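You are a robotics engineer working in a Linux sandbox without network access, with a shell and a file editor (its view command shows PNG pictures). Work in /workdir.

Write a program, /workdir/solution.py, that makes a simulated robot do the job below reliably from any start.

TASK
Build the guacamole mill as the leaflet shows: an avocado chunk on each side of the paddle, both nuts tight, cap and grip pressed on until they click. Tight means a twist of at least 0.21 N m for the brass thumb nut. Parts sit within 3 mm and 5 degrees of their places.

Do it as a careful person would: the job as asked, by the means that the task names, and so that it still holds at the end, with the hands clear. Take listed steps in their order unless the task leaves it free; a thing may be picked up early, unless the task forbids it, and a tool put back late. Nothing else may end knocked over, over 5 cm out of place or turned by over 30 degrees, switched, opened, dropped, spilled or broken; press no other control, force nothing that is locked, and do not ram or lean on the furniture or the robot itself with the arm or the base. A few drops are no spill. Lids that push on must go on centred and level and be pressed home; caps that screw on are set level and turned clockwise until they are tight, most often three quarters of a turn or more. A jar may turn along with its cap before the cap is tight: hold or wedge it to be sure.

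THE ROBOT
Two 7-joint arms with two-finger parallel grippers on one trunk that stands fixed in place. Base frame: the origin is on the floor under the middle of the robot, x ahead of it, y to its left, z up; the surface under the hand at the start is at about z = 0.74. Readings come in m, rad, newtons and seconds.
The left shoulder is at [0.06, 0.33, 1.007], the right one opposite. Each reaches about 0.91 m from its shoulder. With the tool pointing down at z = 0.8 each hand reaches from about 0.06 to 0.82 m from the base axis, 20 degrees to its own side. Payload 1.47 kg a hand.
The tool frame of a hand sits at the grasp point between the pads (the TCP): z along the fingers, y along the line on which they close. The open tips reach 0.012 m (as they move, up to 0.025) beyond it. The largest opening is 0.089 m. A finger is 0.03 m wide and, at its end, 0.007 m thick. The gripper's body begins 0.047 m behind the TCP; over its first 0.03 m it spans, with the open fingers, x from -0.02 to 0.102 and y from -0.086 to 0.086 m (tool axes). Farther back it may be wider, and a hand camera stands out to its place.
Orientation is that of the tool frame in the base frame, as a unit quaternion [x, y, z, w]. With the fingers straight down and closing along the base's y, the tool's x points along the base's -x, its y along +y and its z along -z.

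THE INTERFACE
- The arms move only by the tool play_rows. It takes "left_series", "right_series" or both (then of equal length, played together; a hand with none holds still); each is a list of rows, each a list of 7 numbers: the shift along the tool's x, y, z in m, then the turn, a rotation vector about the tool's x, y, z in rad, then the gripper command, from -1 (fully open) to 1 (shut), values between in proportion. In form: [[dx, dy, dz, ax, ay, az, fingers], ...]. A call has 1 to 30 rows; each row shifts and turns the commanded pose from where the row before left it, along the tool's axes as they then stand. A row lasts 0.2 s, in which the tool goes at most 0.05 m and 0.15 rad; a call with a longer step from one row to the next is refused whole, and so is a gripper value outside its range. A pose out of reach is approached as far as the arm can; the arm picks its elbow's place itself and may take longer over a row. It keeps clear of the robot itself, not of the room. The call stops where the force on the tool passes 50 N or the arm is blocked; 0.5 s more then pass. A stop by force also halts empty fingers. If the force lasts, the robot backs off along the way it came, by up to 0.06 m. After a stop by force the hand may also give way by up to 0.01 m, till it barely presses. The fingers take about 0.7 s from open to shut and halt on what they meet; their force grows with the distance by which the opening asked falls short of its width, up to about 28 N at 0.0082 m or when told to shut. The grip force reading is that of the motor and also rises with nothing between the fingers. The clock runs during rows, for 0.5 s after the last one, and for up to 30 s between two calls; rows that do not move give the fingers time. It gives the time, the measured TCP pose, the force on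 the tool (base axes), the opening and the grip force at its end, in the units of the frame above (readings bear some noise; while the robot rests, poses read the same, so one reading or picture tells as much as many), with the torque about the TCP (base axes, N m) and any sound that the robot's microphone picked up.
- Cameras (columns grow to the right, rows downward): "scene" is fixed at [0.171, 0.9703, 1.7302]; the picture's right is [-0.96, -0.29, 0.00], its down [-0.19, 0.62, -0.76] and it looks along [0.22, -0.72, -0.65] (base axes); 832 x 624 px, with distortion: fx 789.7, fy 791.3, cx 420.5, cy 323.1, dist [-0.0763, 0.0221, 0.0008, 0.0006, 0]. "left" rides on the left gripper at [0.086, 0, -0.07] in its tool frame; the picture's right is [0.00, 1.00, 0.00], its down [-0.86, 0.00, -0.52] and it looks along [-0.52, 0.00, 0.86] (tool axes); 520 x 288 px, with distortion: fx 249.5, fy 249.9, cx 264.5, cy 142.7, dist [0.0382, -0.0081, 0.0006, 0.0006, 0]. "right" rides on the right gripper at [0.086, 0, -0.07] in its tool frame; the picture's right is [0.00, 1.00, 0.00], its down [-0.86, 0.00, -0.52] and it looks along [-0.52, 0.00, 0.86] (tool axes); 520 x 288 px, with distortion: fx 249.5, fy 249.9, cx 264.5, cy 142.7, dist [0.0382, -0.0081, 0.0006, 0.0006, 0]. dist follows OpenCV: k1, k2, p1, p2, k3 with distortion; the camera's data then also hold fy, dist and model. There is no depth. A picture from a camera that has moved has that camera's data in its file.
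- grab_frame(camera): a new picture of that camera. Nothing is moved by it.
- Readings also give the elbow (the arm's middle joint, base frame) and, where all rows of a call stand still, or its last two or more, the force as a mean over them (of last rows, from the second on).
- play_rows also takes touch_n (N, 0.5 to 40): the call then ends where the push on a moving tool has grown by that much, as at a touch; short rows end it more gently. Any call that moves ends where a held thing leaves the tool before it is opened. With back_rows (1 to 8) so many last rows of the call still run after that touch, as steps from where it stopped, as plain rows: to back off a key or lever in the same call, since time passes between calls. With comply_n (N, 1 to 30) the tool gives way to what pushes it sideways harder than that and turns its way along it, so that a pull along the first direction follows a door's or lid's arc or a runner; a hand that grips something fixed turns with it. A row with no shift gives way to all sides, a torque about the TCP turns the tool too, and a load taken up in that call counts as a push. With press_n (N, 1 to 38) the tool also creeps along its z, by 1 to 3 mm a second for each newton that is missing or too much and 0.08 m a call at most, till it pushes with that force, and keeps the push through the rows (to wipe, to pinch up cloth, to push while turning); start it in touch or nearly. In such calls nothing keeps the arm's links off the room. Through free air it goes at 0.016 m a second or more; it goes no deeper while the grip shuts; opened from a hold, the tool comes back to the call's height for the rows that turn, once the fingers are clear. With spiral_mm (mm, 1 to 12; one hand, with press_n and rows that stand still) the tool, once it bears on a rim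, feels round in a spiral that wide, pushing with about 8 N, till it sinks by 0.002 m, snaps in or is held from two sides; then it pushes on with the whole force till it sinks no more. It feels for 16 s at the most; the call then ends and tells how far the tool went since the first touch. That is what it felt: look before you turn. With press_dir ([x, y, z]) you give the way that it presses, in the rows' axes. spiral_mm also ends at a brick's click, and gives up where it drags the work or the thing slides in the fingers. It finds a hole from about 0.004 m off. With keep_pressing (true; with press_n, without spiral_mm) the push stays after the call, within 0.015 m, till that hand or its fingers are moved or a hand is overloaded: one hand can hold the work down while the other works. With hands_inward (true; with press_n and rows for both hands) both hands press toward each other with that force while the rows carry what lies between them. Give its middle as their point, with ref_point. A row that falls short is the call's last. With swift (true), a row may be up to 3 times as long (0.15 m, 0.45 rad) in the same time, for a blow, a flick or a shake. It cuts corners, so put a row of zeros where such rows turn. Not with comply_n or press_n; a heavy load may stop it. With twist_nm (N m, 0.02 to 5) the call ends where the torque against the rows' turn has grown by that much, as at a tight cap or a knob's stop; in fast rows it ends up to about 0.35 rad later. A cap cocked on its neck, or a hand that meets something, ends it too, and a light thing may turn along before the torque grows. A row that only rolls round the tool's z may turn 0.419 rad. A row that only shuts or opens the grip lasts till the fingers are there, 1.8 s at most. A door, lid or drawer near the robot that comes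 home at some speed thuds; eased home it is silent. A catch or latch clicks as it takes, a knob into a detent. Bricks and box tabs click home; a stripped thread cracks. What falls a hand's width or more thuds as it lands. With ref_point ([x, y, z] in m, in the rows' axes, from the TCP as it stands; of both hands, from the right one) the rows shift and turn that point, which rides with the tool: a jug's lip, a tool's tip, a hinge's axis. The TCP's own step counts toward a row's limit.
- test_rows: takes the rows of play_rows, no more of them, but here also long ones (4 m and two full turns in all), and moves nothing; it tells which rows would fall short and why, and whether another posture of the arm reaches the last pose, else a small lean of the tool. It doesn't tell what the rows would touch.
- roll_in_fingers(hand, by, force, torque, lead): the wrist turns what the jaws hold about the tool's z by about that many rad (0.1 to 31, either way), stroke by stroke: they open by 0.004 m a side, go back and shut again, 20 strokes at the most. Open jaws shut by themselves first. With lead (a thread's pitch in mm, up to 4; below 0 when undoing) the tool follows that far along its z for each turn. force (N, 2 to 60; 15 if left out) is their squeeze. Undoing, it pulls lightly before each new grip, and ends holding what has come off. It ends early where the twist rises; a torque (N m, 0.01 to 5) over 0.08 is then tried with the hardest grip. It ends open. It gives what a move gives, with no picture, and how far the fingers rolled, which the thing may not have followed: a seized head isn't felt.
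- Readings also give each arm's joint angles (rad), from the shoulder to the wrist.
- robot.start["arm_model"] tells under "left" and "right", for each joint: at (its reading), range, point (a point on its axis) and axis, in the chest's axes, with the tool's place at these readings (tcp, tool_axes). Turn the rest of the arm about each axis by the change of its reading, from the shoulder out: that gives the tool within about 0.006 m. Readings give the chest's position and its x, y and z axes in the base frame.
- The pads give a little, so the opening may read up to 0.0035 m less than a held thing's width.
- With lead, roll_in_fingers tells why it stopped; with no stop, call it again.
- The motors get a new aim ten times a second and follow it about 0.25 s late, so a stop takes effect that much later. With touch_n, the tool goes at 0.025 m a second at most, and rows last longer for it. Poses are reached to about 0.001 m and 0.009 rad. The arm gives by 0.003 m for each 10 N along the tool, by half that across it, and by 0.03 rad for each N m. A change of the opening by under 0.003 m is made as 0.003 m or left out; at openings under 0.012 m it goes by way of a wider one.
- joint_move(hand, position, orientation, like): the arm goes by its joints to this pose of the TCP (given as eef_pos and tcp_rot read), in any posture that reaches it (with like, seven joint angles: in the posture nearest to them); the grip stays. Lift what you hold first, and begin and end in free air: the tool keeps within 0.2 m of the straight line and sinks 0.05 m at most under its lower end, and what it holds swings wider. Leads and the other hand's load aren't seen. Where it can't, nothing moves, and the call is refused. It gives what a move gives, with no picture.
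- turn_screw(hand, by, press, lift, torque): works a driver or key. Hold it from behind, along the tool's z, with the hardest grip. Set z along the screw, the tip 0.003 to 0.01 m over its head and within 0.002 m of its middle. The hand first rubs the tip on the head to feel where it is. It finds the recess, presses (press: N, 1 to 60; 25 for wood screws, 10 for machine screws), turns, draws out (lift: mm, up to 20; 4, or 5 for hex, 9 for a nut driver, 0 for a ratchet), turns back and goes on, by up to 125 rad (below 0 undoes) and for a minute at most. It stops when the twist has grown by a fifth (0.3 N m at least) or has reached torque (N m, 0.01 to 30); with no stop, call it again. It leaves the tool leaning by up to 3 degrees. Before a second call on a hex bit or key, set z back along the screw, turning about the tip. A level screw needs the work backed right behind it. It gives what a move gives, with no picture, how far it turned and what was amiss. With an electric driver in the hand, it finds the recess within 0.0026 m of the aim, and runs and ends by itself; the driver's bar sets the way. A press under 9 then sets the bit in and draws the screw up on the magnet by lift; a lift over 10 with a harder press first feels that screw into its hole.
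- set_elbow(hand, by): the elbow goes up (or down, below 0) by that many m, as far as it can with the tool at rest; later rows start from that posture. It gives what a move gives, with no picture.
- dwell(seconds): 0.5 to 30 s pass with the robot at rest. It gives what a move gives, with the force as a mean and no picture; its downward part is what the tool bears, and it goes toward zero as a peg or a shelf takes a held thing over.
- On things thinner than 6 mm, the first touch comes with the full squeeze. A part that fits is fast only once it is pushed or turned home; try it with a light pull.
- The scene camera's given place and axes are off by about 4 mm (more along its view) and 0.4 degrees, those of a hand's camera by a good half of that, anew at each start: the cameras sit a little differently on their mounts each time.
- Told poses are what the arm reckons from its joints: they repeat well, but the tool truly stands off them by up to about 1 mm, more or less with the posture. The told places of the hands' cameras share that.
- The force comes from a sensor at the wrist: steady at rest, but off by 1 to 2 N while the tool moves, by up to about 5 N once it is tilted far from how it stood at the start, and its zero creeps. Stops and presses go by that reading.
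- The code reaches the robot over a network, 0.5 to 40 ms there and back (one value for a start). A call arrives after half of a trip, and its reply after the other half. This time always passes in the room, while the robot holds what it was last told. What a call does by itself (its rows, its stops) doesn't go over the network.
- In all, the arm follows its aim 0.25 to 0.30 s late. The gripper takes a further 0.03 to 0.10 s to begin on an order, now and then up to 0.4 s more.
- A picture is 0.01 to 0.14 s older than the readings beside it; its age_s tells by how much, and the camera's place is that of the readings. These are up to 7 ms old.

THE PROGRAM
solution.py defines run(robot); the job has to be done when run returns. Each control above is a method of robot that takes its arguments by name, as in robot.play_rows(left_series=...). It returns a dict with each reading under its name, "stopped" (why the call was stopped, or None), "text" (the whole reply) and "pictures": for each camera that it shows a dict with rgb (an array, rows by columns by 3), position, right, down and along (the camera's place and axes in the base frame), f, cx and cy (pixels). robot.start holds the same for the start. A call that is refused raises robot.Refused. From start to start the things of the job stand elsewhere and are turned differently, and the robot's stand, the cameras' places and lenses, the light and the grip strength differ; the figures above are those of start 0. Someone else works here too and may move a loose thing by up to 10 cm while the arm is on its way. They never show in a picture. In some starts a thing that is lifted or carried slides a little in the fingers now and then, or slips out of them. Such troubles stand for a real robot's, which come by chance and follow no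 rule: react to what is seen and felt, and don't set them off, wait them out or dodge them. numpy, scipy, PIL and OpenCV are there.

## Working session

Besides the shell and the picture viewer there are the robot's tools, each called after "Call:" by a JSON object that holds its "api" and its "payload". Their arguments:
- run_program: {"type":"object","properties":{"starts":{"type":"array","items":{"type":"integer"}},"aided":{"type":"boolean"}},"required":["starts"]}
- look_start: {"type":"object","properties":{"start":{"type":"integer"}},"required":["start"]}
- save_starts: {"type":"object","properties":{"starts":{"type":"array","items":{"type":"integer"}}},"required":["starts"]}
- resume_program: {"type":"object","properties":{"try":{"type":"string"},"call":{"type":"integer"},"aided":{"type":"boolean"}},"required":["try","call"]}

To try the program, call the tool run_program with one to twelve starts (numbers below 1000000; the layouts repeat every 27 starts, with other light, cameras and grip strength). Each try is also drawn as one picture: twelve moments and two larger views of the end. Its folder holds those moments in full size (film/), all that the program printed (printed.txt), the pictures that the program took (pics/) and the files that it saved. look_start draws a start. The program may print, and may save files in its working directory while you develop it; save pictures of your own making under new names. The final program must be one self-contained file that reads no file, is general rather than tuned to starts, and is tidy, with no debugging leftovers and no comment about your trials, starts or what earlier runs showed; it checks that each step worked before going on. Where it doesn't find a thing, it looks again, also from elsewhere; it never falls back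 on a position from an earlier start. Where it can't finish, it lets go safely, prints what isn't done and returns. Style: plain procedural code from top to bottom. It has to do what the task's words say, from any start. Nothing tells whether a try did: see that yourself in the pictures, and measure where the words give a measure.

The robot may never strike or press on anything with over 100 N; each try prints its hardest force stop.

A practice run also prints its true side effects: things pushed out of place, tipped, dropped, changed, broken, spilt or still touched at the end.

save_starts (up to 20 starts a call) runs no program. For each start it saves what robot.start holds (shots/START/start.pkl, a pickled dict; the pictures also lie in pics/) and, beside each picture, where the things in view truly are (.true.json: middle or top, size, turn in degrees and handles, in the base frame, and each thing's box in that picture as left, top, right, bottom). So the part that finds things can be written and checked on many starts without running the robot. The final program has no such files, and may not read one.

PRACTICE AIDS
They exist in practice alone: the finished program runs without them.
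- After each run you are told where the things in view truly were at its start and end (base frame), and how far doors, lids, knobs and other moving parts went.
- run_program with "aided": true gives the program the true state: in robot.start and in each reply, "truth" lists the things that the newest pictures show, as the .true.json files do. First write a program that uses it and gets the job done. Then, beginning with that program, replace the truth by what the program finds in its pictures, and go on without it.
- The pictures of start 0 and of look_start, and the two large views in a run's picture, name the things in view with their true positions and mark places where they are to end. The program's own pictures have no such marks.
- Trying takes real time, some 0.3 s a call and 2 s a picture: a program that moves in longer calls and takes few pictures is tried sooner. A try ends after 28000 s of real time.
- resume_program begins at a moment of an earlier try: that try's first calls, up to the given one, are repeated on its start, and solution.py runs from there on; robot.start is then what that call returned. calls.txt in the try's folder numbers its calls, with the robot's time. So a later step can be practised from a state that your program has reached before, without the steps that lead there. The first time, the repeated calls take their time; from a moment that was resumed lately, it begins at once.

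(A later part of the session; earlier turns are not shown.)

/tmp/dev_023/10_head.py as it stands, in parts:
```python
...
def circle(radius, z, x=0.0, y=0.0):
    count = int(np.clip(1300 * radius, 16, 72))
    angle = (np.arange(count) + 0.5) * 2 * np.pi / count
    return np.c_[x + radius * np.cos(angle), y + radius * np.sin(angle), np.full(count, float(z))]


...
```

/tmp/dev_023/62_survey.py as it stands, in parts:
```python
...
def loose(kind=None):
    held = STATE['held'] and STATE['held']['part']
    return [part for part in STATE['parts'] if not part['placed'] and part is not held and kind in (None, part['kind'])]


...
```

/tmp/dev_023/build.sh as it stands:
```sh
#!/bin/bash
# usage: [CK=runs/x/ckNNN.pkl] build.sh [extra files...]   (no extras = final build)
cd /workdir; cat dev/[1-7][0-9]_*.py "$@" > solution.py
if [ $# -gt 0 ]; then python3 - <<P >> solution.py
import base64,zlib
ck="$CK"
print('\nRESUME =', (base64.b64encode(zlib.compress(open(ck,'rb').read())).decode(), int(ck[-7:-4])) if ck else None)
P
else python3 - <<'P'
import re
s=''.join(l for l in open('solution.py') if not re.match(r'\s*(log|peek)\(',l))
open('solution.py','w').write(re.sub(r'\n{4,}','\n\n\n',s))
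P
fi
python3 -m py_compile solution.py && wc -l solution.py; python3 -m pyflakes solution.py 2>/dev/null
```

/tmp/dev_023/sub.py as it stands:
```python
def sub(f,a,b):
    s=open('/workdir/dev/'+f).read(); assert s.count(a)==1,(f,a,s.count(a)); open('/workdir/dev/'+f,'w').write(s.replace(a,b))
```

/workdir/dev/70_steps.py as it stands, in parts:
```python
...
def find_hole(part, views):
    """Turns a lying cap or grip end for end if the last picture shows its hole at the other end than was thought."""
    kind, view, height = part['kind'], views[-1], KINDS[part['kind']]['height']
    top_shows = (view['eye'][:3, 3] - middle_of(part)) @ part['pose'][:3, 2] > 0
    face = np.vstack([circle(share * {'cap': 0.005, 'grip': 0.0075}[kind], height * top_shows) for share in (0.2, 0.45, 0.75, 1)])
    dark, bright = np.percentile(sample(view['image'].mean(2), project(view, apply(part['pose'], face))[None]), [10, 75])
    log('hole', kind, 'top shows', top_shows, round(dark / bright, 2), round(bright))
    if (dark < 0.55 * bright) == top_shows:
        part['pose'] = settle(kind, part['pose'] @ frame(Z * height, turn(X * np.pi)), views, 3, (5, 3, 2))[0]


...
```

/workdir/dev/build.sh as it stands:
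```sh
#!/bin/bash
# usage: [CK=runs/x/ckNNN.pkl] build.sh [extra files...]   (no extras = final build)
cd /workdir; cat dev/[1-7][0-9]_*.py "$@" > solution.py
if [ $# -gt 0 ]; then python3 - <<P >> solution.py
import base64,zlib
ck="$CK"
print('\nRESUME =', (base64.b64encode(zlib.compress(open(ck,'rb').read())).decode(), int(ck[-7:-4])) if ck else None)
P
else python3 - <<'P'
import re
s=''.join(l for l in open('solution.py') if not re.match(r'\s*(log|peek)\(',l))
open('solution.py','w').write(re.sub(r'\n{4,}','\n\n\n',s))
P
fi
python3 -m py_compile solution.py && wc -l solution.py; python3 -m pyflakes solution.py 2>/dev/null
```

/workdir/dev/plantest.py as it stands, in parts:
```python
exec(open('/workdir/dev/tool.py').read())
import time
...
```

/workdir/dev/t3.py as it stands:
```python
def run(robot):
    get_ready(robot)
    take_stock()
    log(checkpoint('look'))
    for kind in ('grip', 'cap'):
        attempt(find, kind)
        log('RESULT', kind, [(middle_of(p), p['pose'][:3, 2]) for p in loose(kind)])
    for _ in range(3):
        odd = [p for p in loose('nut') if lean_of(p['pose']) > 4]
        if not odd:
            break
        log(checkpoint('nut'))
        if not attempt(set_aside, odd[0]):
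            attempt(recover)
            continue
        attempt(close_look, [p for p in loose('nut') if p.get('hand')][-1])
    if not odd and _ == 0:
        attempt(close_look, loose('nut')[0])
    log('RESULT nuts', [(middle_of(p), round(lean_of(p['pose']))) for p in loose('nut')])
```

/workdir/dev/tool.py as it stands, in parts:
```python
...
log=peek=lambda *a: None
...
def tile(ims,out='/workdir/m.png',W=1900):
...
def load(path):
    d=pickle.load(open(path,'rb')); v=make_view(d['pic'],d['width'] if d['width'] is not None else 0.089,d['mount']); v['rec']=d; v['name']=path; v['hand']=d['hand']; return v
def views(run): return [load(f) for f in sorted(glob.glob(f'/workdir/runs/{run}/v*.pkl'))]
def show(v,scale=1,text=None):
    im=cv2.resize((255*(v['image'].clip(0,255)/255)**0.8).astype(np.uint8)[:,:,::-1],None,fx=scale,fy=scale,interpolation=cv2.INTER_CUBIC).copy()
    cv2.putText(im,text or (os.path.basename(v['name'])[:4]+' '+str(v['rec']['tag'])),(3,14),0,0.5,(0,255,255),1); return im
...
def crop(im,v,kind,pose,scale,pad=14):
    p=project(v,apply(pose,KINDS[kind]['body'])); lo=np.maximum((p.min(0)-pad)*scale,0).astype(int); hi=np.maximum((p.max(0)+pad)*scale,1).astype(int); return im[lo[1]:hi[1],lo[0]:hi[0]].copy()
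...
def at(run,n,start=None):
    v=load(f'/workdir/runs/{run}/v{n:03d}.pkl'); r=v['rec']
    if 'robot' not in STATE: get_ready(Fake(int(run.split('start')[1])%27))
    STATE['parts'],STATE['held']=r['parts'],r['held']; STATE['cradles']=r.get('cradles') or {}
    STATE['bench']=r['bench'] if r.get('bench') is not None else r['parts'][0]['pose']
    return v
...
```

Call:
{"api": "run_program", "payload": {"starts": [81,82,86,88,92,95,97,107], "aided": true}}

```text
start 81: the program ran to its end; ended at 116 s after 57 calls; force stops 0; side effects: none; picture: runs/024_start81/film.png
truly, at the start (base frame, m): mill base middle [0.613, -0.152, 0.852], turned -90.0 degrees; little blue bowl middle [0.638, -0.371, 0.78], turned -90.0 degrees; long spacer middle [0.766, -0.459, 0.749], turned -95.0 degrees; short spacer middle [0.767, -0.59, 0.749], turned 89.0 degrees; long spacer middle [0.401, -0.397, 0.789], turned -180.0 degrees; short spacer middle [0.634, -0.501, 0.782], turned 100.0 degrees; hopper deck middle [0.632, 0.139, 0.767], turned -90.0 degrees; steel hopper middle [0.444, 0.269, 0.785], turned -15.0 degrees; sieve disc middle [0.41, 0.043, 0.761], turned 150.0 degrees; mashing paddle middle [0.529, -0.497, 0.816], turned -90.0 degrees; peeled avocado chunk middle [0.52, -0.352, 0.766], turned -90.0 degrees; peeled avocado chunk middle [0.45, -0.352, 0.766], turned -90.0 degrees; bearing bridge middle [0.493, -0.152, 0.768], turned -90.0 degrees; black crank middle [0.427, -0.083, 0.777], turned -90.0 degrees; brass thumb nut middle [0.637, -0.59, 0.752], turned -41.0 degrees; brass thumb nut middle [0.471, -0.555, 0.759], turned 18.0 degrees
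truly, at the end (base frame, m): mill base middle [0.613, -0.152, 0.852], turned -90.0 degrees; little blue bowl middle [0.638, -0.371, 0.78], turned -90.0 degrees; long spacer middle [0.766, -0.459, 0.749], turned -95.0 degrees; short spacer middle [0.767, -0.59, 0.749], turned 89.0 degrees; long spacer middle [0.401, -0.397, 0.789], turned -180.0 degrees; short spacer middle [0.634, -0.501, 0.782], turned 100.0 degrees; hopper deck middle [0.632, 0.139, 0.767], turned -90.0 degrees; steel hopper middle [0.444, 0.269, 0.785], turned -15.0 degrees; sieve disc middle [0.41, 0.043, 0.761], turned 150.0 degrees; mashing paddle middle [0.529, -0.497, 0.816], turned -90.0 degrees; peeled avocado chunk middle [0.52, -0.352, 0.766], turned -90.0 degrees; peeled avocado chunk middle [0.45, -0.352, 0.766], turned -90.0 degrees; bearing bridge middle [0.493, -0.152, 0.768], turned -90.0 degrees; black crank middle [0.427, -0.083, 0.777], turned -90.0 degrees; brass thumb nut middle [0.489, 0.139, 0.759], turned 143.0 degrees; brass thumb nut middle [0.471, -0.555, 0.759], turned 18.0 degrees

start 82: the program ran to its end; ended at 115 s after 56 calls; force stops 0; side effects: none; picture: runs/024_start82/film.png
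truly, at the start (base frame, m): mill base middle [0.564, -0.042, 0.852], turned -91.0 degrees; little blue bowl middle [0.586, -0.262, 0.78], turned -91.0 degrees; long spacer middle [0.652, -0.375, 0.789], turned 166.0 degrees; short spacer middle [0.38, -0.291, 0.782], turned -165.0 degrees; long spacer middle [0.439, -0.461, 0.789], turned -133.0 degrees; short spacer middle [0.481, -0.309, 0.782], turned -48.0 degrees; hopper deck middle [0.587, 0.248, 0.767], turned -91.0 degrees; steel hopper middle [0.418, 0.31, 0.785], turned -91.0 degrees; sieve disc middle [0.416, 0.165, 0.761], turned -91.0 degrees; mashing paddle middle [0.474, -0.386, 0.816], turned -91.0 degrees; peeled avocado chunk middle [0.468, -0.241, 0.766], turned -91.0 degrees; peeled avocado chunk middle [0.398, -0.24, 0.766], turned -91.0 degrees; bearing bridge middle [0.444, -0.04, 0.768], turned -91.0 degrees; black crank middle [0.38, 0.029, 0.777], turned -91.0 degrees; brass thumb nut middle [0.326, -0.333, 0.752], turned 25.0 degrees; brass thumb nut middle [0.558, -0.404, 0.759], turned -177.0 degrees
truly, at the end (base frame, m): mill base middle [0.564, -0.042, 0.852], turned -91.0 degrees; long spacer middle [0.439, -0.461, 0.789], turned -133.0 degrees; hopper deck middle [0.587, 0.248, 0.767], turned -91.0 degrees; steel hopper middle [0.418, 0.31, 0.785], turned -91.0 degrees; sieve disc middle [0.416, 0.165, 0.761], turned -91.0 degrees; mashing paddle middle [0.474, -0.386, 0.816], turned -91.0 degrees; bearing bridge middle [0.444, -0.04, 0.768], turned -91.0 degrees; black crank middle [0.38, 0.029, 0.777], turned -91.0 degrees; brass thumb nut middle [0.522, -0.531, 0.747], turned 18.0 degrees; brass thumb nut middle [0.558, -0.404, 0.759], turned -177.0 degrees; brass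 shaft cap middle [0.343, -0.034, 0.761], turned 102.0 degrees

start 86: the program ran to its end; ended at 107 s after 57 calls; force stops 0; side effects: none; picture: runs/024_start86/film.png
truly, at the start (base frame, m): mill base middle [0.465, -0.05, 0.852], turned -90.0 degrees; little blue bowl middle [0.49, -0.27, 0.78], turned -90.0 degrees; long spacer middle [0.58, -0.362, 0.777], turned -94.0 degrees; short spacer middle [0.415, -0.47, 0.782], turned -26.0 degrees; long spacer middle [0.338, -0.321, 0.789], turned 77.0 degrees; short spacer middle [0.247, -0.24, 0.782], turned -133.0 degrees; hopper deck middle [0.485, 0.24, 0.767], turned -90.0 degrees; steel hopper middle [0.284, 0.344, 0.785], turned 158.0 degrees; sieve disc middle [0.315, 0.155, 0.761], turned -90.0 degrees; mashing paddle middle [0.38, -0.395, 0.816], turned -90.0 degrees; peeled avocado chunk middle [0.372, -0.25, 0.766], turned -90.0 degrees; peeled avocado chunk middle [0.302, -0.25, 0.766], turned -90.0 degrees; bearing bridge middle [0.345, -0.05, 0.768], turned -90.0 degrees; black crank middle [0.28, 0.019, 0.777], turned -90.0 degrees; brass thumb nut middle [0.426, -0.406, 0.759], turned -110.0 degrees; brass thumb nut middle [0.269, -0.491, 0.75], turned -100.0 degrees
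truly, at the end (base frame, m): mill base middle [0.465, -0.05, 0.852], turned -90.0 degrees; little blue bowl middle [0.49, -0.27, 0.78], turned -90.0 degrees; short spacer middle [0.415, -0.47, 0.782], turned -26.0 degrees; long spacer middle [0.338, -0.321, 0.789], turned 77.0 degrees; short spacer middle [0.247, -0.24, 0.782], turned -133.0 degrees; hopper deck middle [0.485, 0.24, 0.767], turned -90.0 degrees; steel hopper middle [0.284, 0.344, 0.785], turned 158.0 degrees; sieve disc middle [0.315, 0.155, 0.761], turned -90.0 degrees; mashing paddle middle [0.38, -0.395, 0.816], turned -90.0 degrees; peeled avocado chunk middle [0.372, -0.25, 0.766], turned -90.0 degrees; peeled avocado chunk middle [0.302, -0.25, 0.766], turned -90.0 degrees; bearing bridge middle [0.345, -0.05, 0.768], turned -90.0 degrees; black crank middle [0.28, 0.019, 0.777], turned -90.0 degrees; brass thumb nut middle [0.426, -0.406, 0.759], turned -110.0 degrees; brass thumb nut middle [0.635, -0.486, 0.747], turned -165.0 degrees; brass shaft cap middle [0.215, -0.096, 0.749], turned 91.0 degrees

start 88: the program ran to its end; ended at 98 s after 50 calls; force stops 0; side effects: none; picture: runs/024_start88/film.png
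truly, at the start (base frame, m): mill base middle [0.615, -0.05, 0.852], turned -90.0 degrees; little blue bowl middle [0.64, -0.27, 0.78], turned -90.0 degrees; long spacer middle [0.749, -0.305, 0.777], turned -47.0 degrees; short spacer middle [0.423, -0.432, 0.782], turned -33.0 degrees; long spacer middle [0.7, -0.46, 0.789], turned -161.0 degrees; short spacer middle [0.636, -0.459, 0.782], turned 44.0 degrees; hopper deck middle [0.635, 0.24, 0.767], turned -90.0 degrees; steel hopper middle [0.431, 0.337, 0.785], turned -98.0 degrees; sieve disc middle [0.423, 0.155, 0.761], turned -77.0 degrees; mashing paddle middle [0.53, -0.395, 0.816], turned -90.0 degrees; peeled avocado chunk middle [0.522, -0.25, 0.766], turned -90.0 degrees; peeled avocado chunk middle [0.452, -0.25, 0.766], turned -90.0 degrees; bearing bridge middle [0.495, -0.05, 0.768], turned -90.0 degrees; black crank middle [0.43, 0.019, 0.777], turned -90.0 degrees; brass thumb nut middle [0.449, -0.339, 0.759], turned -19.0 degrees; brass thumb nut middle [0.38, -0.329, 0.749], turned 80.0 degrees
truly, at the end (base frame, m): mill base middle [0.615, -0.05, 0.852], turned -90.0 degrees; little blue bowl middle [0.64, -0.27, 0.78], turned -90.0 degrees; long spacer middle [0.749, -0.305, 0.777], turned -47.0 degrees; long spacer middle [0.7, -0.46, 0.789], turned -161.0 degrees; short spacer middle [0.636, -0.459, 0.782], turned 44.0 degrees; hopper deck middle [0.635, 0.24, 0.767], turned -90.0 degrees; steel hopper middle [0.431, 0.337, 0.785], turned -98.0 degrees; sieve disc middle [0.423, 0.155, 0.761], turned -77.0 degrees; mashing paddle middle [0.53, -0.395, 0.816], turned -90.0 degrees; peeled avocado chunk middle [0.522, -0.25, 0.766], turned -90.0 degrees; peeled avocado chunk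 middle [0.452, -0.25, 0.766], turned -90.0 degrees; bearing bridge middle [0.495, -0.05, 0.768], turned -90.0 degrees; black crank middle [0.43, 0.019, 0.777], turned -90.0 degrees; brass thumb nut middle [0.449, -0.339, 0.759], turned -19.0 degrees; brass thumb nut middle [0.414, -0.162, 0.759], turned 79.0 degrees; brass shaft cap middle [0.401, -0.235, 0.761], turned 122.0 degrees

start 92: the program ran to its end; ended at 105 s after 58 calls; force stops 0; side effects: none; picture: runs/024_start92/film.png
truly, at the start (base frame, m): mill base middle [0.508, -0.06, 0.852], turned -90.0 degrees; little blue bowl middle [0.532, -0.28, 0.78], turned -90.0 degrees; long spacer middle [0.562, -0.39, 0.789], turned -90.0 degrees; short spacer middle [0.369, -0.316, 0.782], turned 116.0 degrees; long spacer middle [0.285, -0.364, 0.789], turned 60.0 degrees; short spacer middle [0.591, -0.489, 0.782], turned -24.0 degrees; hopper deck middle [0.528, 0.23, 0.767], turned -90.0 degrees; steel hopper middle [0.317, 0.379, 0.781], turned 97.0 degrees; sieve disc middle [0.342, 0.172, 0.761], turned -77.0 degrees; mashing paddle middle [0.422, -0.405, 0.816], turned -90.0 degrees; peeled avocado chunk middle [0.414, -0.26, 0.766], turned -90.0 degrees; peeled avocado chunk middle [0.344, -0.259, 0.766], turned -90.0 degrees; bearing bridge middle [0.388, -0.059, 0.768], turned -90.0 degrees; black crank middle [0.323, 0.01, 0.777], turned -90.0 degrees; brass thumb nut middle [0.475, -0.487, 0.759], turned 145.0 degrees; brass thumb nut middle [0.619, -0.41, 0.754], turned 65.0 degrees
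truly, at the end (base frame, m): mill base middle [0.508, -0.06, 0.852], turned -90.0 degrees; little blue bowl middle [0.532, -0.28, 0.78], turned -90.0 degrees; long spacer middle [0.562, -0.39, 0.789], turned -90.0 degrees; short spacer middle [0.369, -0.316, 0.782], turned 116.0 degrees; long spacer middle [0.285, -0.364, 0.789], turned 60.0 degrees; hopper deck middle [0.528, 0.23, 0.767], turned -90.0 degrees; steel hopper middle [0.317, 0.379, 0.781], turned 97.0 degrees; sieve disc middle [0.342, 0.172, 0.761], turned -77.0 degrees; peeled avocado chunk middle [0.414, -0.26, 0.766], turned -90.0 degrees; peeled avocado chunk middle [0.344, -0.259, 0.766], turned -90.0 degrees; bearing bridge middle [0.388, -0.059, 0.768], turned -90.0 degrees; black crank middle [0.323, 0.01, 0.777], turned -90.0 degrees; brass thumb nut middle [0.717, -0.343, 0.747], turned 104.0 degrees; brass shaft cap middle [0.289, -0.088, 0.761], turned 67.0 degrees; green crank grip middle [0.289, -0.186, 0.765], turned 23.0 degrees; mill leaflet middle [0.772, -0.002, 0.873], turned -96.0 degrees

start 95: the program ran to its end; ended at 156 s after 89 calls; force stops 0; side effects: none; picture: runs/024_start95/film.png
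truly, at the start (base frame, m): mill base middle [0.515, -0.1, 0.852], turned -90.0 degrees; little blue bowl middle [0.569, -0.298, 0.78], turned -88.0 degrees; long spacer middle [0.611, -0.406, 0.789], turned -79.0 degrees; short spacer middle [0.574, -0.521, 0.782], turned -28.0 degrees; long spacer middle [0.672, -0.449, 0.749], turned 90.0 degrees; short spacer middle [0.399, -0.525, 0.782], turned -21.0 degrees; hopper deck middle [0.535, 0.19, 0.767], turned -90.0 degrees; steel hopper middle [0.34, 0.278, 0.785], turned -106.0 degrees; sieve disc middle [0.31, 0.098, 0.761], turned -26.0 degrees; mashing paddle middle [0.43, -0.445, 0.816], turned -90.0 degrees; peeled avocado chunk middle [0.422, -0.3, 0.766], turned -90.0 degrees; peeled avocado chunk middle [0.352, -0.3, 0.766], turned -90.0 degrees; bearing bridge middle [0.395, -0.1, 0.768], turned -90.0 degrees; black crank middle [0.33, -0.031, 0.777], turned -90.0 degrees; brass thumb nut middle [0.305, -0.445, 0.759], turned -15.0 degrees; brass thumb nut middle [0.481, -0.544, 0.754], turned -175.0 degrees
truly, at the end (base frame, m): mill base middle [0.515, -0.1, 0.852], turned -90.0 degrees; little blue bowl middle [0.569, -0.298, 0.78], turned -88.0 degrees; long spacer middle [0.611, -0.406, 0.789], turned -79.0 degrees; short spacer middle [0.574, -0.521, 0.782], turned -28.0 degrees; long spacer middle [0.672, -0.449, 0.749], turned 90.0 degrees; short spacer middle [0.399, -0.525, 0.782], turned -21.0 degrees; hopper deck middle [0.535, 0.19, 0.767], turned -90.0 degrees; steel hopper middle [0.34, 0.278, 0.785], turned -106.0 degrees; sieve disc middle [0.31, 0.098, 0.761], turned -26.0 degrees; mashing paddle middle [0.43, -0.445, 0.816], turned -90.0 degrees; peeled avocado chunk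 middle [0.422, -0.3, 0.766], turned -90.0 degrees; peeled avocado chunk middle [0.352, -0.3, 0.766], turned -90.0 degrees; bearing bridge middle [0.395, -0.1, 0.768], turned -90.0 degrees; black crank middle [0.33, -0.031, 0.777], turned -90.0 degrees; brass thumb nut middle [0.305, -0.445, 0.759], turned -15.0 degrees; brass thumb nut middle [0.718, -0.348, 0.747], turned 75.0 degrees

start 97: the program ran to its end; ended at 103 s after 50 calls; force stops 0; side effects: none; picture: runs/024_start97/film.png
truly, at the start (base frame, m): mill base middle [0.565, -0.05, 0.852], turned -90.0 degrees; little blue bowl middle [0.59, -0.27, 0.78], turned -90.0 degrees; long spacer middle [0.682, -0.194, 0.777], turned -6.0 degrees; short spacer middle [0.356, -0.346, 0.782], turned -46.0 degrees; long spacer middle [0.525, -0.369, 0.789], turned 159.0 degrees; short spacer middle [0.514, -0.518, 0.749], turned 177.0 degrees; hopper deck middle [0.585, 0.24, 0.767], turned -90.0 degrees; steel hopper middle [0.415, 0.3, 0.785], turned -90.0 degrees; sieve disc middle [0.415, 0.155, 0.761], turned -90.0 degrees; mashing paddle middle [0.48, -0.395, 0.816], turned -90.0 degrees; peeled avocado chunk middle [0.472, -0.25, 0.766], turned -90.0 degrees; peeled avocado chunk middle [0.402, -0.25, 0.766], turned -90.0 degrees; bearing bridge middle [0.445, -0.05, 0.768], turned -90.0 degrees; black crank middle [0.38, 0.019, 0.777], turned -90.0 degrees; brass thumb nut middle [0.679, -0.434, 0.752], turned -143.0 degrees; brass thumb nut middle [0.372, -0.446, 0.759], turned 138.0 degrees
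truly, at the end (base frame, m): mill base middle [0.565, -0.05, 0.852], turned -90.0 degrees; little blue bowl middle [0.59, -0.27, 0.78], turned -90.0 degrees; long spacer middle [0.682, -0.194, 0.777], turned -6.0 degrees; short spacer middle [0.356, -0.346, 0.782], turned -46.0 degrees; long spacer middle [0.525, -0.369, 0.789], turned 159.0 degrees; short spacer middle [0.514, -0.518, 0.749], turned 177.0 degrees; hopper deck middle [0.585, 0.24, 0.767], turned -90.0 degrees; steel hopper middle [0.415, 0.3, 0.785], turned -90.0 degrees; sieve disc middle [0.415, 0.155, 0.761], turned -90.0 degrees; mashing paddle middle [0.48, -0.395, 0.816], turned -90.0 degrees; peeled avocado chunk middle [0.472, -0.25, 0.766], turned -90.0 degrees; peeled avocado chunk middle [0.402, -0.25, 0.766], turned -90.0 degrees; bearing bridge middle [0.445, -0.05, 0.768], turned -90.0 degrees; black crank middle [0.38, 0.019, 0.777], turned -90.0 degrees; brass thumb nut middle [0.716, -0.35, 0.747], turned -82.0 degrees; brass thumb nut middle [0.372, -0.446, 0.759], turned 138.0 degrees

start 107: the program ran to its end; ended at 156 s after 83 calls; force stops 0; side effects: none; picture: runs/024_start107/film.png
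truly, at the start (base frame, m): mill base middle [0.615, -0.05, 0.852], turned -90.0 degrees; little blue bowl middle [0.65, -0.256, 0.78], turned -105.0 degrees; long spacer middle [0.769, -0.341, 0.777], turned -179.0 degrees; short spacer middle [0.545, -0.302, 0.782], turned -73.0 degrees; long spacer middle [0.68, -0.43, 0.789], turned -118.0 degrees; short spacer middle [0.628, -0.466, 0.782], turned 44.0 degrees; hopper deck middle [0.635, 0.24, 0.767], turned -90.0 degrees; steel hopper middle [0.424, 0.343, 0.785], turned -144.0 degrees; sieve disc middle [0.428, 0.173, 0.761], turned 9.0 degrees; mashing paddle middle [0.53, -0.395, 0.816], turned -90.0 degrees; peeled avocado chunk middle [0.522, -0.25, 0.766], turned -90.0 degrees; peeled avocado chunk middle [0.452, -0.25, 0.766], turned -90.0 degrees; bearing bridge middle [0.495, -0.05, 0.768], turned -90.0 degrees; black crank middle [0.43, 0.019, 0.777], turned -90.0 degrees; brass thumb nut middle [0.41, -0.382, 0.759], turned 107.0 degrees; brass thumb nut middle [0.539, -0.494, 0.754], turned 180.0 degrees
truly, at the end (base frame, m): mill base middle [0.615, -0.05, 0.852], turned -90.0 degrees; little blue bowl middle [0.65, -0.256, 0.78], turned -105.0 degrees; long spacer middle [0.769, -0.341, 0.777], turned -179.0 degrees; short spacer middle [0.545, -0.302, 0.782], turned -73.0 degrees; long spacer middle [0.68, -0.43, 0.789], turned -118.0 degrees; short spacer middle [0.628, -0.466, 0.782], turned 44.0 degrees; hopper deck middle [0.635, 0.24, 0.767], turned -90.0 degrees; steel hopper middle [0.424, 0.343, 0.785], turned -144.0 degrees; sieve disc middle [0.428, 0.173, 0.761], turned 9.0 degrees; mashing paddle middle [0.53, -0.395, 0.816], turned -90.0 degrees; peeled avocado chunk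 middle [0.522, -0.25, 0.766], turned -90.0 degrees; peeled avocado chunk middle [0.452, -0.25, 0.766], turned -90.0 degrees; bearing bridge middle [0.495, -0.05, 0.768], turned -90.0 degrees; black crank middle [0.43, 0.019, 0.777], turned -90.0 degrees; brass thumb nut middle [0.417, -0.114, 0.759], turned -29.0 degrees; brass shaft cap middle [0.399, -0.206, 0.761], turned 25.0 degrees
```

```bash
cd /workdir; cat > /tmp/q10.py <<'E'
exec(open('/workdir/dev/tool.py').read())
import re
ims=[]
for s in (81,82,86,88,92,95,97,107):
    run=f'024_start{s}'; L=open(f'/workdir/runs/{run}/log.txt').read().split('=====',1)[1].split('\n')
    print(s,'|'.join(re.sub(r'\s+',' ',l[6:])[:75] for l in L if re.search('hole|SETBACK|aside|hover|height',l)))
    print('    ',' '.join(re.sub(r'\s+','',l[6:]).replace('array','') for l in L if 'RESULT nuts' in l))
    last=None
    for l in L:
        m=re.search(r'#(\d+) look',l)
        if m: last=int(m.group(1))
        if ' hole ' in l:
            v=at(run,last); k=l.split()[2]; p=loose(k)[0]; im=show({**v,'image':v['image']*1.3},4); c=crop(im,v,k,p['pose'],4,8)
            cv2.putText(c,' '.join(l.split()[5:7]),(2,14),0,.5,(255,255,255),1); ims.append(c)
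    fs=sorted(glob.glob(f'/workdir/runs/{run}/v*.pkl')); d=pickle.load(open(fs[-1],'rb'))
    print('    truth',[(t['centre'],t['tilt']) for t in d['truth'] if 'nut' in t['name']])
tile(ims,W=1800)
E
python3 /tmp/q10.py
```

```text
81  hole grip top shows True 0.91 41| aside nut right 6.75 0.051000000000000004| hover nut 0.86 [-0.0006 -0. -0.0005] 49| height -0.0002 [0.0001 0.0009]
     RESULTnuts[(([0.4719,-0.5545,0.7589]),0),(([0.4894,0.1389,0.7585]),0)]
    truth [([0.489, 0.139, 0.759], 0), ([0.471, -0.555, 0.759], 0)]
82  hole grip top shows True 0.95 48| aside nut right 10.72 0.041| hover nut 0.7 [-0.0003 0.0005 -0.0008] 52| height 0.0008 [0.0004 0.0007]
     RESULTnuts[(([0.558,-0.4034,0.7589]),0),(([0.5224,-0.5316,0.7471]),0)]
    truth [([0.522, -0.531, 0.747], 0), ([0.558, -0.404, 0.759], 0)]
86  hole grip top shows False 0.62 45| hole cap top shows True 0.3 47| aside nut right 3.61 0.051000000000000004| hover nut 0.96 [ 0. -0.0001 -0.0001] 28| height -0.0 [-0. 0.]
     RESULTnuts[(([0.4273,-0.4044,0.7589]),0),(([0.6356,-0.4868,0.7466]),0)]
    truth [([0.426, -0.406, 0.759], 0), ([0.635, -0.486, 0.747], 0)]
88  hole grip top shows False 0.62 53| aside nut right 6.89 0.051000000000000004| hover nut 0.85 [ 0.0001 -0.0001 -0.0004] 24| height -0.0008 [ 0.0003 -0.0005]
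     RESULTnuts[(([0.449,-0.3383,0.7587]),0),(([0.4132,-0.1621,0.7588]),0)]
    truth [([0.449, -0.339, 0.759], 0), ([0.414, -0.162, 0.759], 0)]
92  hole grip top shows False 0.51 51| aside nut right 5.26 0.051000000000000004| hover nut 0.71 [-0.0001 0.0002 -0.0003] 64| height -0.0004 [0.0005 0.0001]
     RESULTnuts[(([0.4757,-0.4877,0.7588]),0),(([0.7171,-0.3438,0.7465]),0)]
    truth [([0.475, -0.487, 0.759], 0), ([0.717, -0.343, 0.747], 0)]
95  hole grip top shows True 0.95 58| aside nut right 17.72 0.051000000000000004| hover nut 0.94 [ 0.0001 -0. -0.0002] 89| height -0.0009 [0.0004 0. ]| aside nut right 7.28 0.051000000000000004| hover nut 0.53 [-0.0001 -0.0001 -0. ] 91| height -0.0002 [0.0001 0. ]
     RESULTnuts[(([0.7174,-0.3482,0.7465]),0),(([0.3048,-0.445,0.7587]),0)]
    truth [([0.305, -0.445, 0.759], 0), ([0.718, -0.348, 0.747], 0)]
97  hole grip top shows True 0.92 33| aside nut right 5.94 0.051000000000000004| hover nut 0.7 [ 0.0001 0.0003 -0.0006] 49| height -0.0003 [0.0002 0.0001]
     RESULTnuts[(([0.7162,-0.3499,0.7468]),0),(([0.3729,-0.4454,0.759]),0)]
    truth [([0.716, -0.35, 0.747], 0)]
107  hole grip top shows False 0.64 53| aside nut right 17.75 0.051000000000000004| hover nut 0.92 [ 0.0001 -0.0006 -0. ] 89| height 0.0002 [-0.0007 0.0002]| aside nut right 10.26 0.041| hover nut 0.79 [-0.0002 0.0004 0.0012] 90| height -0.0001 [0.0003 0.0002]
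     RESULTnuts[(([0.4103,-0.3822,0.759]),0),(([0.4158,-0.1125,0.7589]),0)]
    truth [([0.41, -0.382, 0.759], 0), ([0.417, -0.114, 0.759], 0)]
```

View /workdir/m.png

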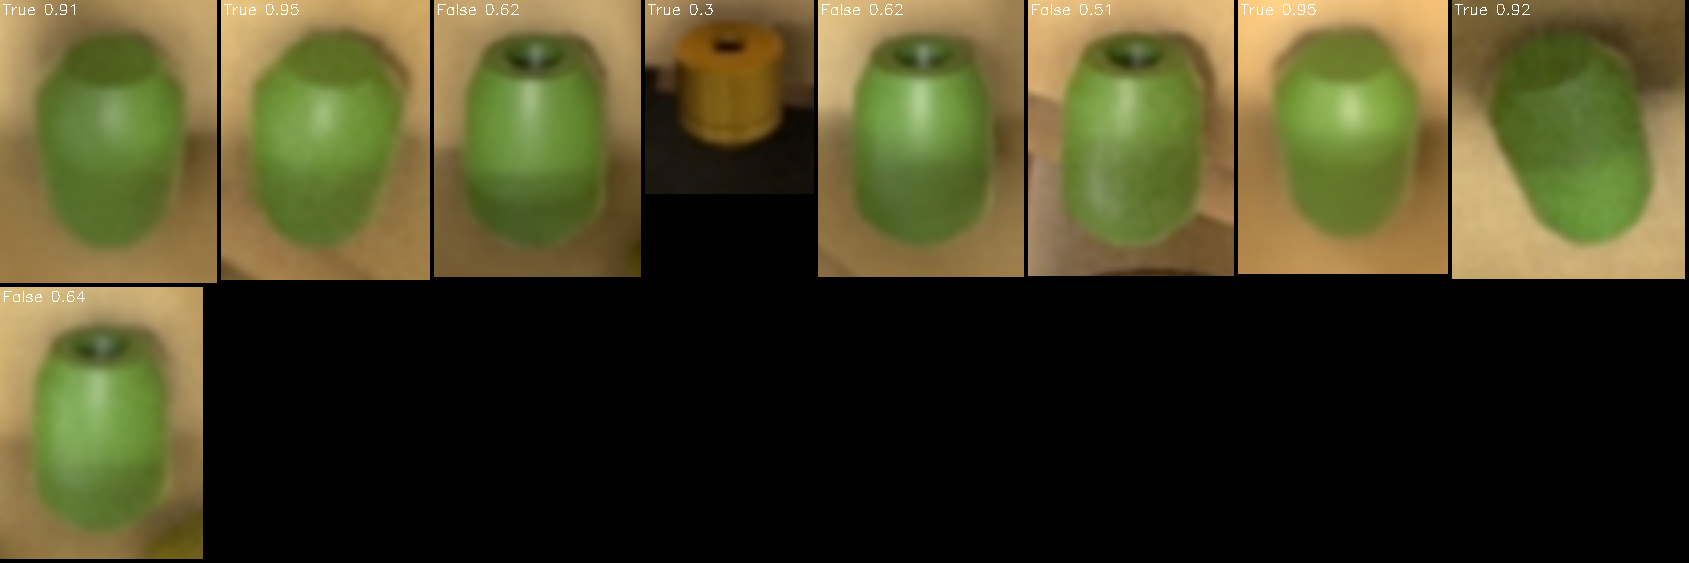

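```bash
cd /workdir; cat > /tmp/e7.py <<'E'
exec(open('/workdir/dev/sub.py').read())
f='70_steps.py'
sub(f, """    face = np.vstack([circle(share * {'cap': 0.005, 'grip': 0.0075}[kind], height * top_shows) for share in (0.2, 0.45, 0.75, 1)])
""", """    radius, contrast = {'cap': (0.0045, 0.55), 'grip': (0.0075, 0.78)}[kind]
    face = np.vstack([circle(share * radius, height * top_shows) for share in (0.2, 0.45, 0.75, 1)])
""")
sub(f, "(dark < 0.55 * bright)", "(dark < contrast * bright)")
E
python3 /tmp/e7.py; dev/build.sh dev/dbg.py; rm -rf /tmp/dev_025; cp -r dev /tmp/dev_025
```

```text
1922 solution.py
```

Call:
{"api": "run_program", "payload": {"starts": [99,84,93,113], "aided": true}}

```text
start 99: the program ran to its end; ended at 249 s after 62 calls; force stops 0; side effects: none; picture: runs/025_start99/film.png
truly, at the start (base frame, m): mill base middle [0.655, -0.1, 0.852], turned -90.0 degrees; little blue bowl middle [0.682, -0.32, 0.78], turned -90.0 degrees; long spacer middle [0.806, -0.417, 0.749], turned 90.0 degrees; short spacer middle [0.595, -0.565, 0.749], turned -175.0 degrees; long spacer middle [0.804, -0.449, 0.749], turned -96.0 degrees; short spacer middle [0.74, -0.529, 0.782], turned -84.0 degrees; hopper deck middle [0.674, 0.19, 0.767], turned -90.0 degrees; steel hopper middle [0.522, 0.269, 0.785], turned 3.0 degrees; sieve disc middle [0.504, 0.104, 0.761], turned -90.0 degrees; mashing paddle middle [0.573, -0.446, 0.816], turned -90.0 degrees; peeled avocado chunk middle [0.563, -0.301, 0.766], turned -90.0 degrees; peeled avocado chunk middle [0.493, -0.301, 0.766], turned -90.0 degrees; bearing bridge middle [0.535, -0.101, 0.768], turned -90.0 degrees; black crank middle [0.47, -0.032, 0.777], turned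 -90.0 degrees; brass thumb nut middle [0.498, -0.42, 0.759], turned 90.0 degrees; brass thumb nut middle [0.482, -0.51, 0.759], turned 149.0 degrees
truly, at the end (base frame, m): mill base middle [0.655, -0.1, 0.852], turned -90.0 degrees; little blue bowl middle [0.682, -0.32, 0.78], turned -90.0 degrees; long spacer middle [0.806, -0.417, 0.749], turned 90.0 degrees; short spacer middle [0.595, -0.565, 0.749], turned -175.0 degrees; long spacer middle [0.804, -0.449, 0.749], turned -96.0 degrees; short spacer middle [0.74, -0.529, 0.782], turned -84.0 degrees; hopper deck middle [0.674, 0.19, 0.767], turned -90.0 degrees; steel hopper middle [0.522, 0.269, 0.785], turned 3.0 degrees; sieve disc middle [0.504, 0.104, 0.761], turned -90.0 degrees; mashing paddle middle [0.573, -0.446, 0.816], turned -90.0 degrees; peeled avocado chunk middle [0.563, -0.301, 0.766], turned -90.0 degrees; peeled avocado chunk middle [0.493, -0.301, 0.766], turned -90.0 degrees; bearing bridge middle [0.535, -0.101, 0.768], turned -90.0 degrees; black crank middle [0.47, -0.032, 0.777], turned -90.0 degrees; brass thumb nut middle [0.498, -0.42, 0.759], turned 90.0 degrees; brass thumb nut middle [0.482, -0.51, 0.759], turned 149.0 degrees
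Setback: there is no way to move the long spacer aside.
Setback: there is no way to move the long spacer aside.
Setback: there is no way to move the long spacer aside.
Setback: there is no way to move the long spacer aside.
Setback: there is no way to move the long spacer aside.
Setback: there is no way to move the long spacer aside.
Setback: there is no way to move the long spacer aside.
Not done: long spacer, bowl, deck, hopper, sieve, paddle, chunk, short spacer, bridge, nut, crank, cap, grip.

start 84: the program ran to its end; ended at 574 s after 330 calls; force stops 1, the hardest at 50 N; side effects: none; picture: runs/025_start84/film.png
truly, at the start (base frame, m): mill base middle [0.565, -0.05, 0.852], turned -90.0 degrees; little blue bowl middle [0.699, -0.348, 0.774], turned -82.0 degrees; long spacer middle [0.681, -0.235, 0.777], turned 132.0 degrees; short spacer middle [0.466, -0.468, 0.782], turned -174.0 degrees; long spacer middle [0.397, -0.519, 0.749], turned -1.0 degrees; short spacer middle [0.609, -0.528, 0.749], turned -176.0 degrees; hopper deck middle [0.585, 0.24, 0.767], turned -90.0 degrees; steel hopper middle [0.426, 0.369, 0.785], turned -5.0 degrees; sieve disc middle [0.373, 0.156, 0.761], turned 152.0 degrees; mashing paddle middle [0.48, -0.395, 0.816], turned -90.0 degrees; peeled avocado chunk middle [0.472, -0.25, 0.766], turned -90.0 degrees; peeled avocado chunk middle [0.402, -0.25, 0.766], turned -90.0 degrees; bearing bridge middle [0.445, -0.05, 0.768], turned -90.0 degrees; black crank middle [0.38, 0.019, 0.777], turned -90.0 degrees; brass thumb nut middle [0.343, -0.45, 0.759], turned 127.0 degrees; brass thumb nut middle [0.382, -0.333, 0.759], turned -168.0 degrees
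truly, at the end (base frame, m): mill base middle [0.543, 0.049, 0.852], turned -93.0 degrees; little blue bowl middle [0.699, -0.347, 0.774], turned -82.0 degrees; long spacer middle [0.539, -0.042, 0.811], turned 131.0 degrees; short spacer middle [0.466, -0.467, 0.782], turned -174.0 degrees; long spacer middle [0.626, -0.214, 0.761], turned -52.0 degrees; short spacer middle [0.609, -0.528, 0.749], turned -176.0 degrees; hopper deck middle [0.58, 0.285, 0.767], turned -85.0 degrees; steel hopper middle [0.426, 0.37, 0.785], turned -5.0 degrees; sieve disc middle [0.373, 0.157, 0.761], turned 152.0 degrees; mashing paddle middle [0.48, -0.394, 0.816], turned -91.0 degrees; peeled avocado chunk middle [0.472, -0.249, 0.766], turned -90.0 degrees; peeled avocado chunk middle [0.402, -0.249, 0.766], turned -90.0 degrees; bearing bridge middle [0.445, -0.049, 0.768], turned -90.0 degrees; black crank middle [0.38, 0.02, 0.777], turned -90.0 degrees; brass thumb nut middle [0.343, -0.449, 0.759], turned 127.0 degrees; brass thumb nut middle [0.382, -0.332, 0.759], turned -168.0 degrees
Setback: the long spacer does not sit in the fingers as it should.
Setback: the long spacer does not go into its place.
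Setback: the long spacer does not sit in the fingers as it should.
Setback: the long spacer does not go into its place.
Setback: the long spacer does not go into its place.
Setback: the right hand was stopped in row 16 (right hand): the held thing left the tool; the commanded pose is now the measured one.
Setback: the right hand was stopped (right hand): the force on the tool passed its limit at 50 N (the readings are from after the stop); the commanded pose is now the measured one.
Not done: long spacer, bowl, deck, hopper, sieve, paddle, chunk, short spacer, bridge, nut, crank, cap, grip.

start 93: the program ran to its end; ended at 1377 s after 742 calls; force stops 0; side effects: none; picture: runs/025_start93/film.png
truly, at the start (base frame, m): mill base middle [0.565, -0.098, 0.852], turned -90.0 degrees; little blue bowl middle [0.59, -0.318, 0.78], turned -90.0 degrees; long spacer middle [0.66, -0.427, 0.789], turned 165.0 degrees; short spacer middle [0.711, -0.508, 0.749], turned 88.0 degrees; long spacer middle [0.452, -0.517, 0.789], turned 103.0 degrees; short spacer middle [0.355, -0.516, 0.782], turned -84.0 degrees; hopper deck middle [0.584, 0.192, 0.767], turned -90.0 degrees; steel hopper middle [0.376, 0.338, 0.782], turned -164.0 degrees; sieve disc middle [0.415, 0.107, 0.761], turned -90.0 degrees; mashing paddle middle [0.481, -0.443, 0.816], turned -90.0 degrees; peeled avocado chunk middle [0.472, -0.298, 0.766], turned -90.0 degrees; peeled avocado chunk middle [0.402, -0.298, 0.766], turned -90.0 degrees; bearing bridge middle [0.445, -0.098, 0.768], turned -90.0 degrees; black crank middle [0.38, -0.029, 0.777], turned -90.0 degrees; brass thumb nut middle [0.609, -0.455, 0.759], turned -3.0 degrees; brass thumb nut middle [0.398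, -0.515, 0.759], turned 103.0 degrees
truly, at the end (base frame, m): mill base middle [0.564, -0.098, 0.852], turned -89.0 degrees; little blue bowl middle [0.563, -0.097, 0.802], turned 16.0 degrees; short spacer middle [0.565, -0.19, 0.891], turned -14.0 degrees; hopper deck middle [0.564, -0.099, 0.855], turned -89.0 degrees; steel hopper middle [0.564, -0.1, 0.876], turned 126.0 degrees; sieve disc middle [0.564, -0.099, 0.856], turned -111.0 degrees; mashing paddle middle [0.564, -0.1, 0.914], turned -89.0 degrees; peeled avocado chunk middle [0.592, -0.098, 0.864], turned -89.0 degrees; peeled avocado chunk middle [0.536, -0.099, 0.864], turned 90.0 degrees; bearing bridge middle [0.564, -0.099, 0.928], turned -89.0 degrees; black crank middle [0.564, -0.132, 0.971], turned -89.0 degrees; brass thumb nut middle [0.565, -0.19, 0.942], turned 152.0 degrees; brass thumb nut middle [0.563, -0.006, 0.942], turned 164.0 degrees; brass shaft cap middle [0.564, -0.1, 0.977], turned -36.0 degrees; green crank grip middle [0.565, -0.163, 0.983], turned -74.0 degrees
Setback: no clear route for the left hand.
Setback: no clear route for the left hand.
Setback: no clear route for the left hand.
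Setback: no clear route for the left hand.
Setback: no clear route for the left hand.
The mill is built.

start 113: the program ran to its end; ended at 1858 s after 1364 calls; force stops 0; side effects: none; picture: runs/025_start113/film.png
truly, at the start (base frame, m): mill base middle [0.465, -0.05, 0.852], turned -90.0 degrees; little blue bowl middle [0.49, -0.27, 0.78], turned -90.0 degrees; long spacer middle [0.58, -0.362, 0.777], turned -94.0 degrees; short spacer middle [0.415, -0.47, 0.782], turned -26.0 degrees; long spacer middle [0.338, -0.321, 0.789], turned 77.0 degrees; short spacer middle [0.247, -0.24, 0.782], turned -133.0 degrees; hopper deck middle [0.485, 0.24, 0.767], turned -90.0 degrees; steel hopper middle [0.284, 0.344, 0.785], turned 158.0 degrees; sieve disc middle [0.315, 0.155, 0.761], turned -90.0 degrees; mashing paddle middle [0.38, -0.395, 0.816], turned -90.0 degrees; peeled avocado chunk middle [0.372, -0.25, 0.766], turned -90.0 degrees; peeled avocado chunk middle [0.302, -0.25, 0.766], turned -90.0 degrees; bearing bridge middle [0.345, -0.05, 0.768], turned -90.0 degrees; black crank middle [0.28, 0.019, 0.777], turned -90.0 degrees; brass thumb nut middle [0.426, -0.406, 0.759], turned -110.0 degrees; brass thumb nut middle [0.269, -0.491, 0.75], turned -100.0 degrees
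truly, at the end (base frame, m): mill base middle [0.463, -0.05, 0.852], turned -89.0 degrees; little blue bowl middle [0.464, -0.05, 0.802], turned -14.0 degrees; short spacer middle [0.462, 0.041, 0.891], turned 21.0 degrees; long spacer middle [0.461, 0.042, 0.811], turned 107.0 degrees; short spacer middle [0.466, -0.142, 0.891], turned -142.0 degrees; hopper deck middle [0.464, -0.051, 0.855], turned -89.0 degrees; steel hopper middle [0.464, -0.05, 0.876], turned 99.0 degrees; sieve disc middle [0.464, -0.051, 0.856], turned -112.0 degrees; mashing paddle middle [0.464, -0.051, 0.914], turned -89.0 degrees; peeled avocado chunk middle [0.491, -0.051, 0.864], turned -88.0 degrees; peeled avocado chunk middle [0.433, -0.052, 0.864], turned 88.0 degrees; bearing bridge middle [0.699, -0.437, 0.747], turned 91.0 degrees; black crank middle [0.28, 0.019, 0.777], turned -90.0 degrees; brass thumb nut middle [0.426, -0.406, 0.759], turned -110.0 degrees; brass thumb nut middle [0.269, -0.492, 0.749], turned -105.0 degrees; brass shaft cap middle [0.215, -0.096, 0.749], turned 91.0 degrees
Setback: the long spacer does not go into its place.
Setback: the fingers did not close on the sieve as they should.
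Setback: the bridge does not go into its place.
Setback: the bridge does not go into its place.
Setback: the bridge does not go into its place.
Setback: the bridge does not go into its place.
Setback: the bridge does not go into its place.
Setback: the bridge does not sit in the fingers as it should.
Setback: the bridge does not go into its place.
Not done: bridge, nut, crank, cap, grip.
```

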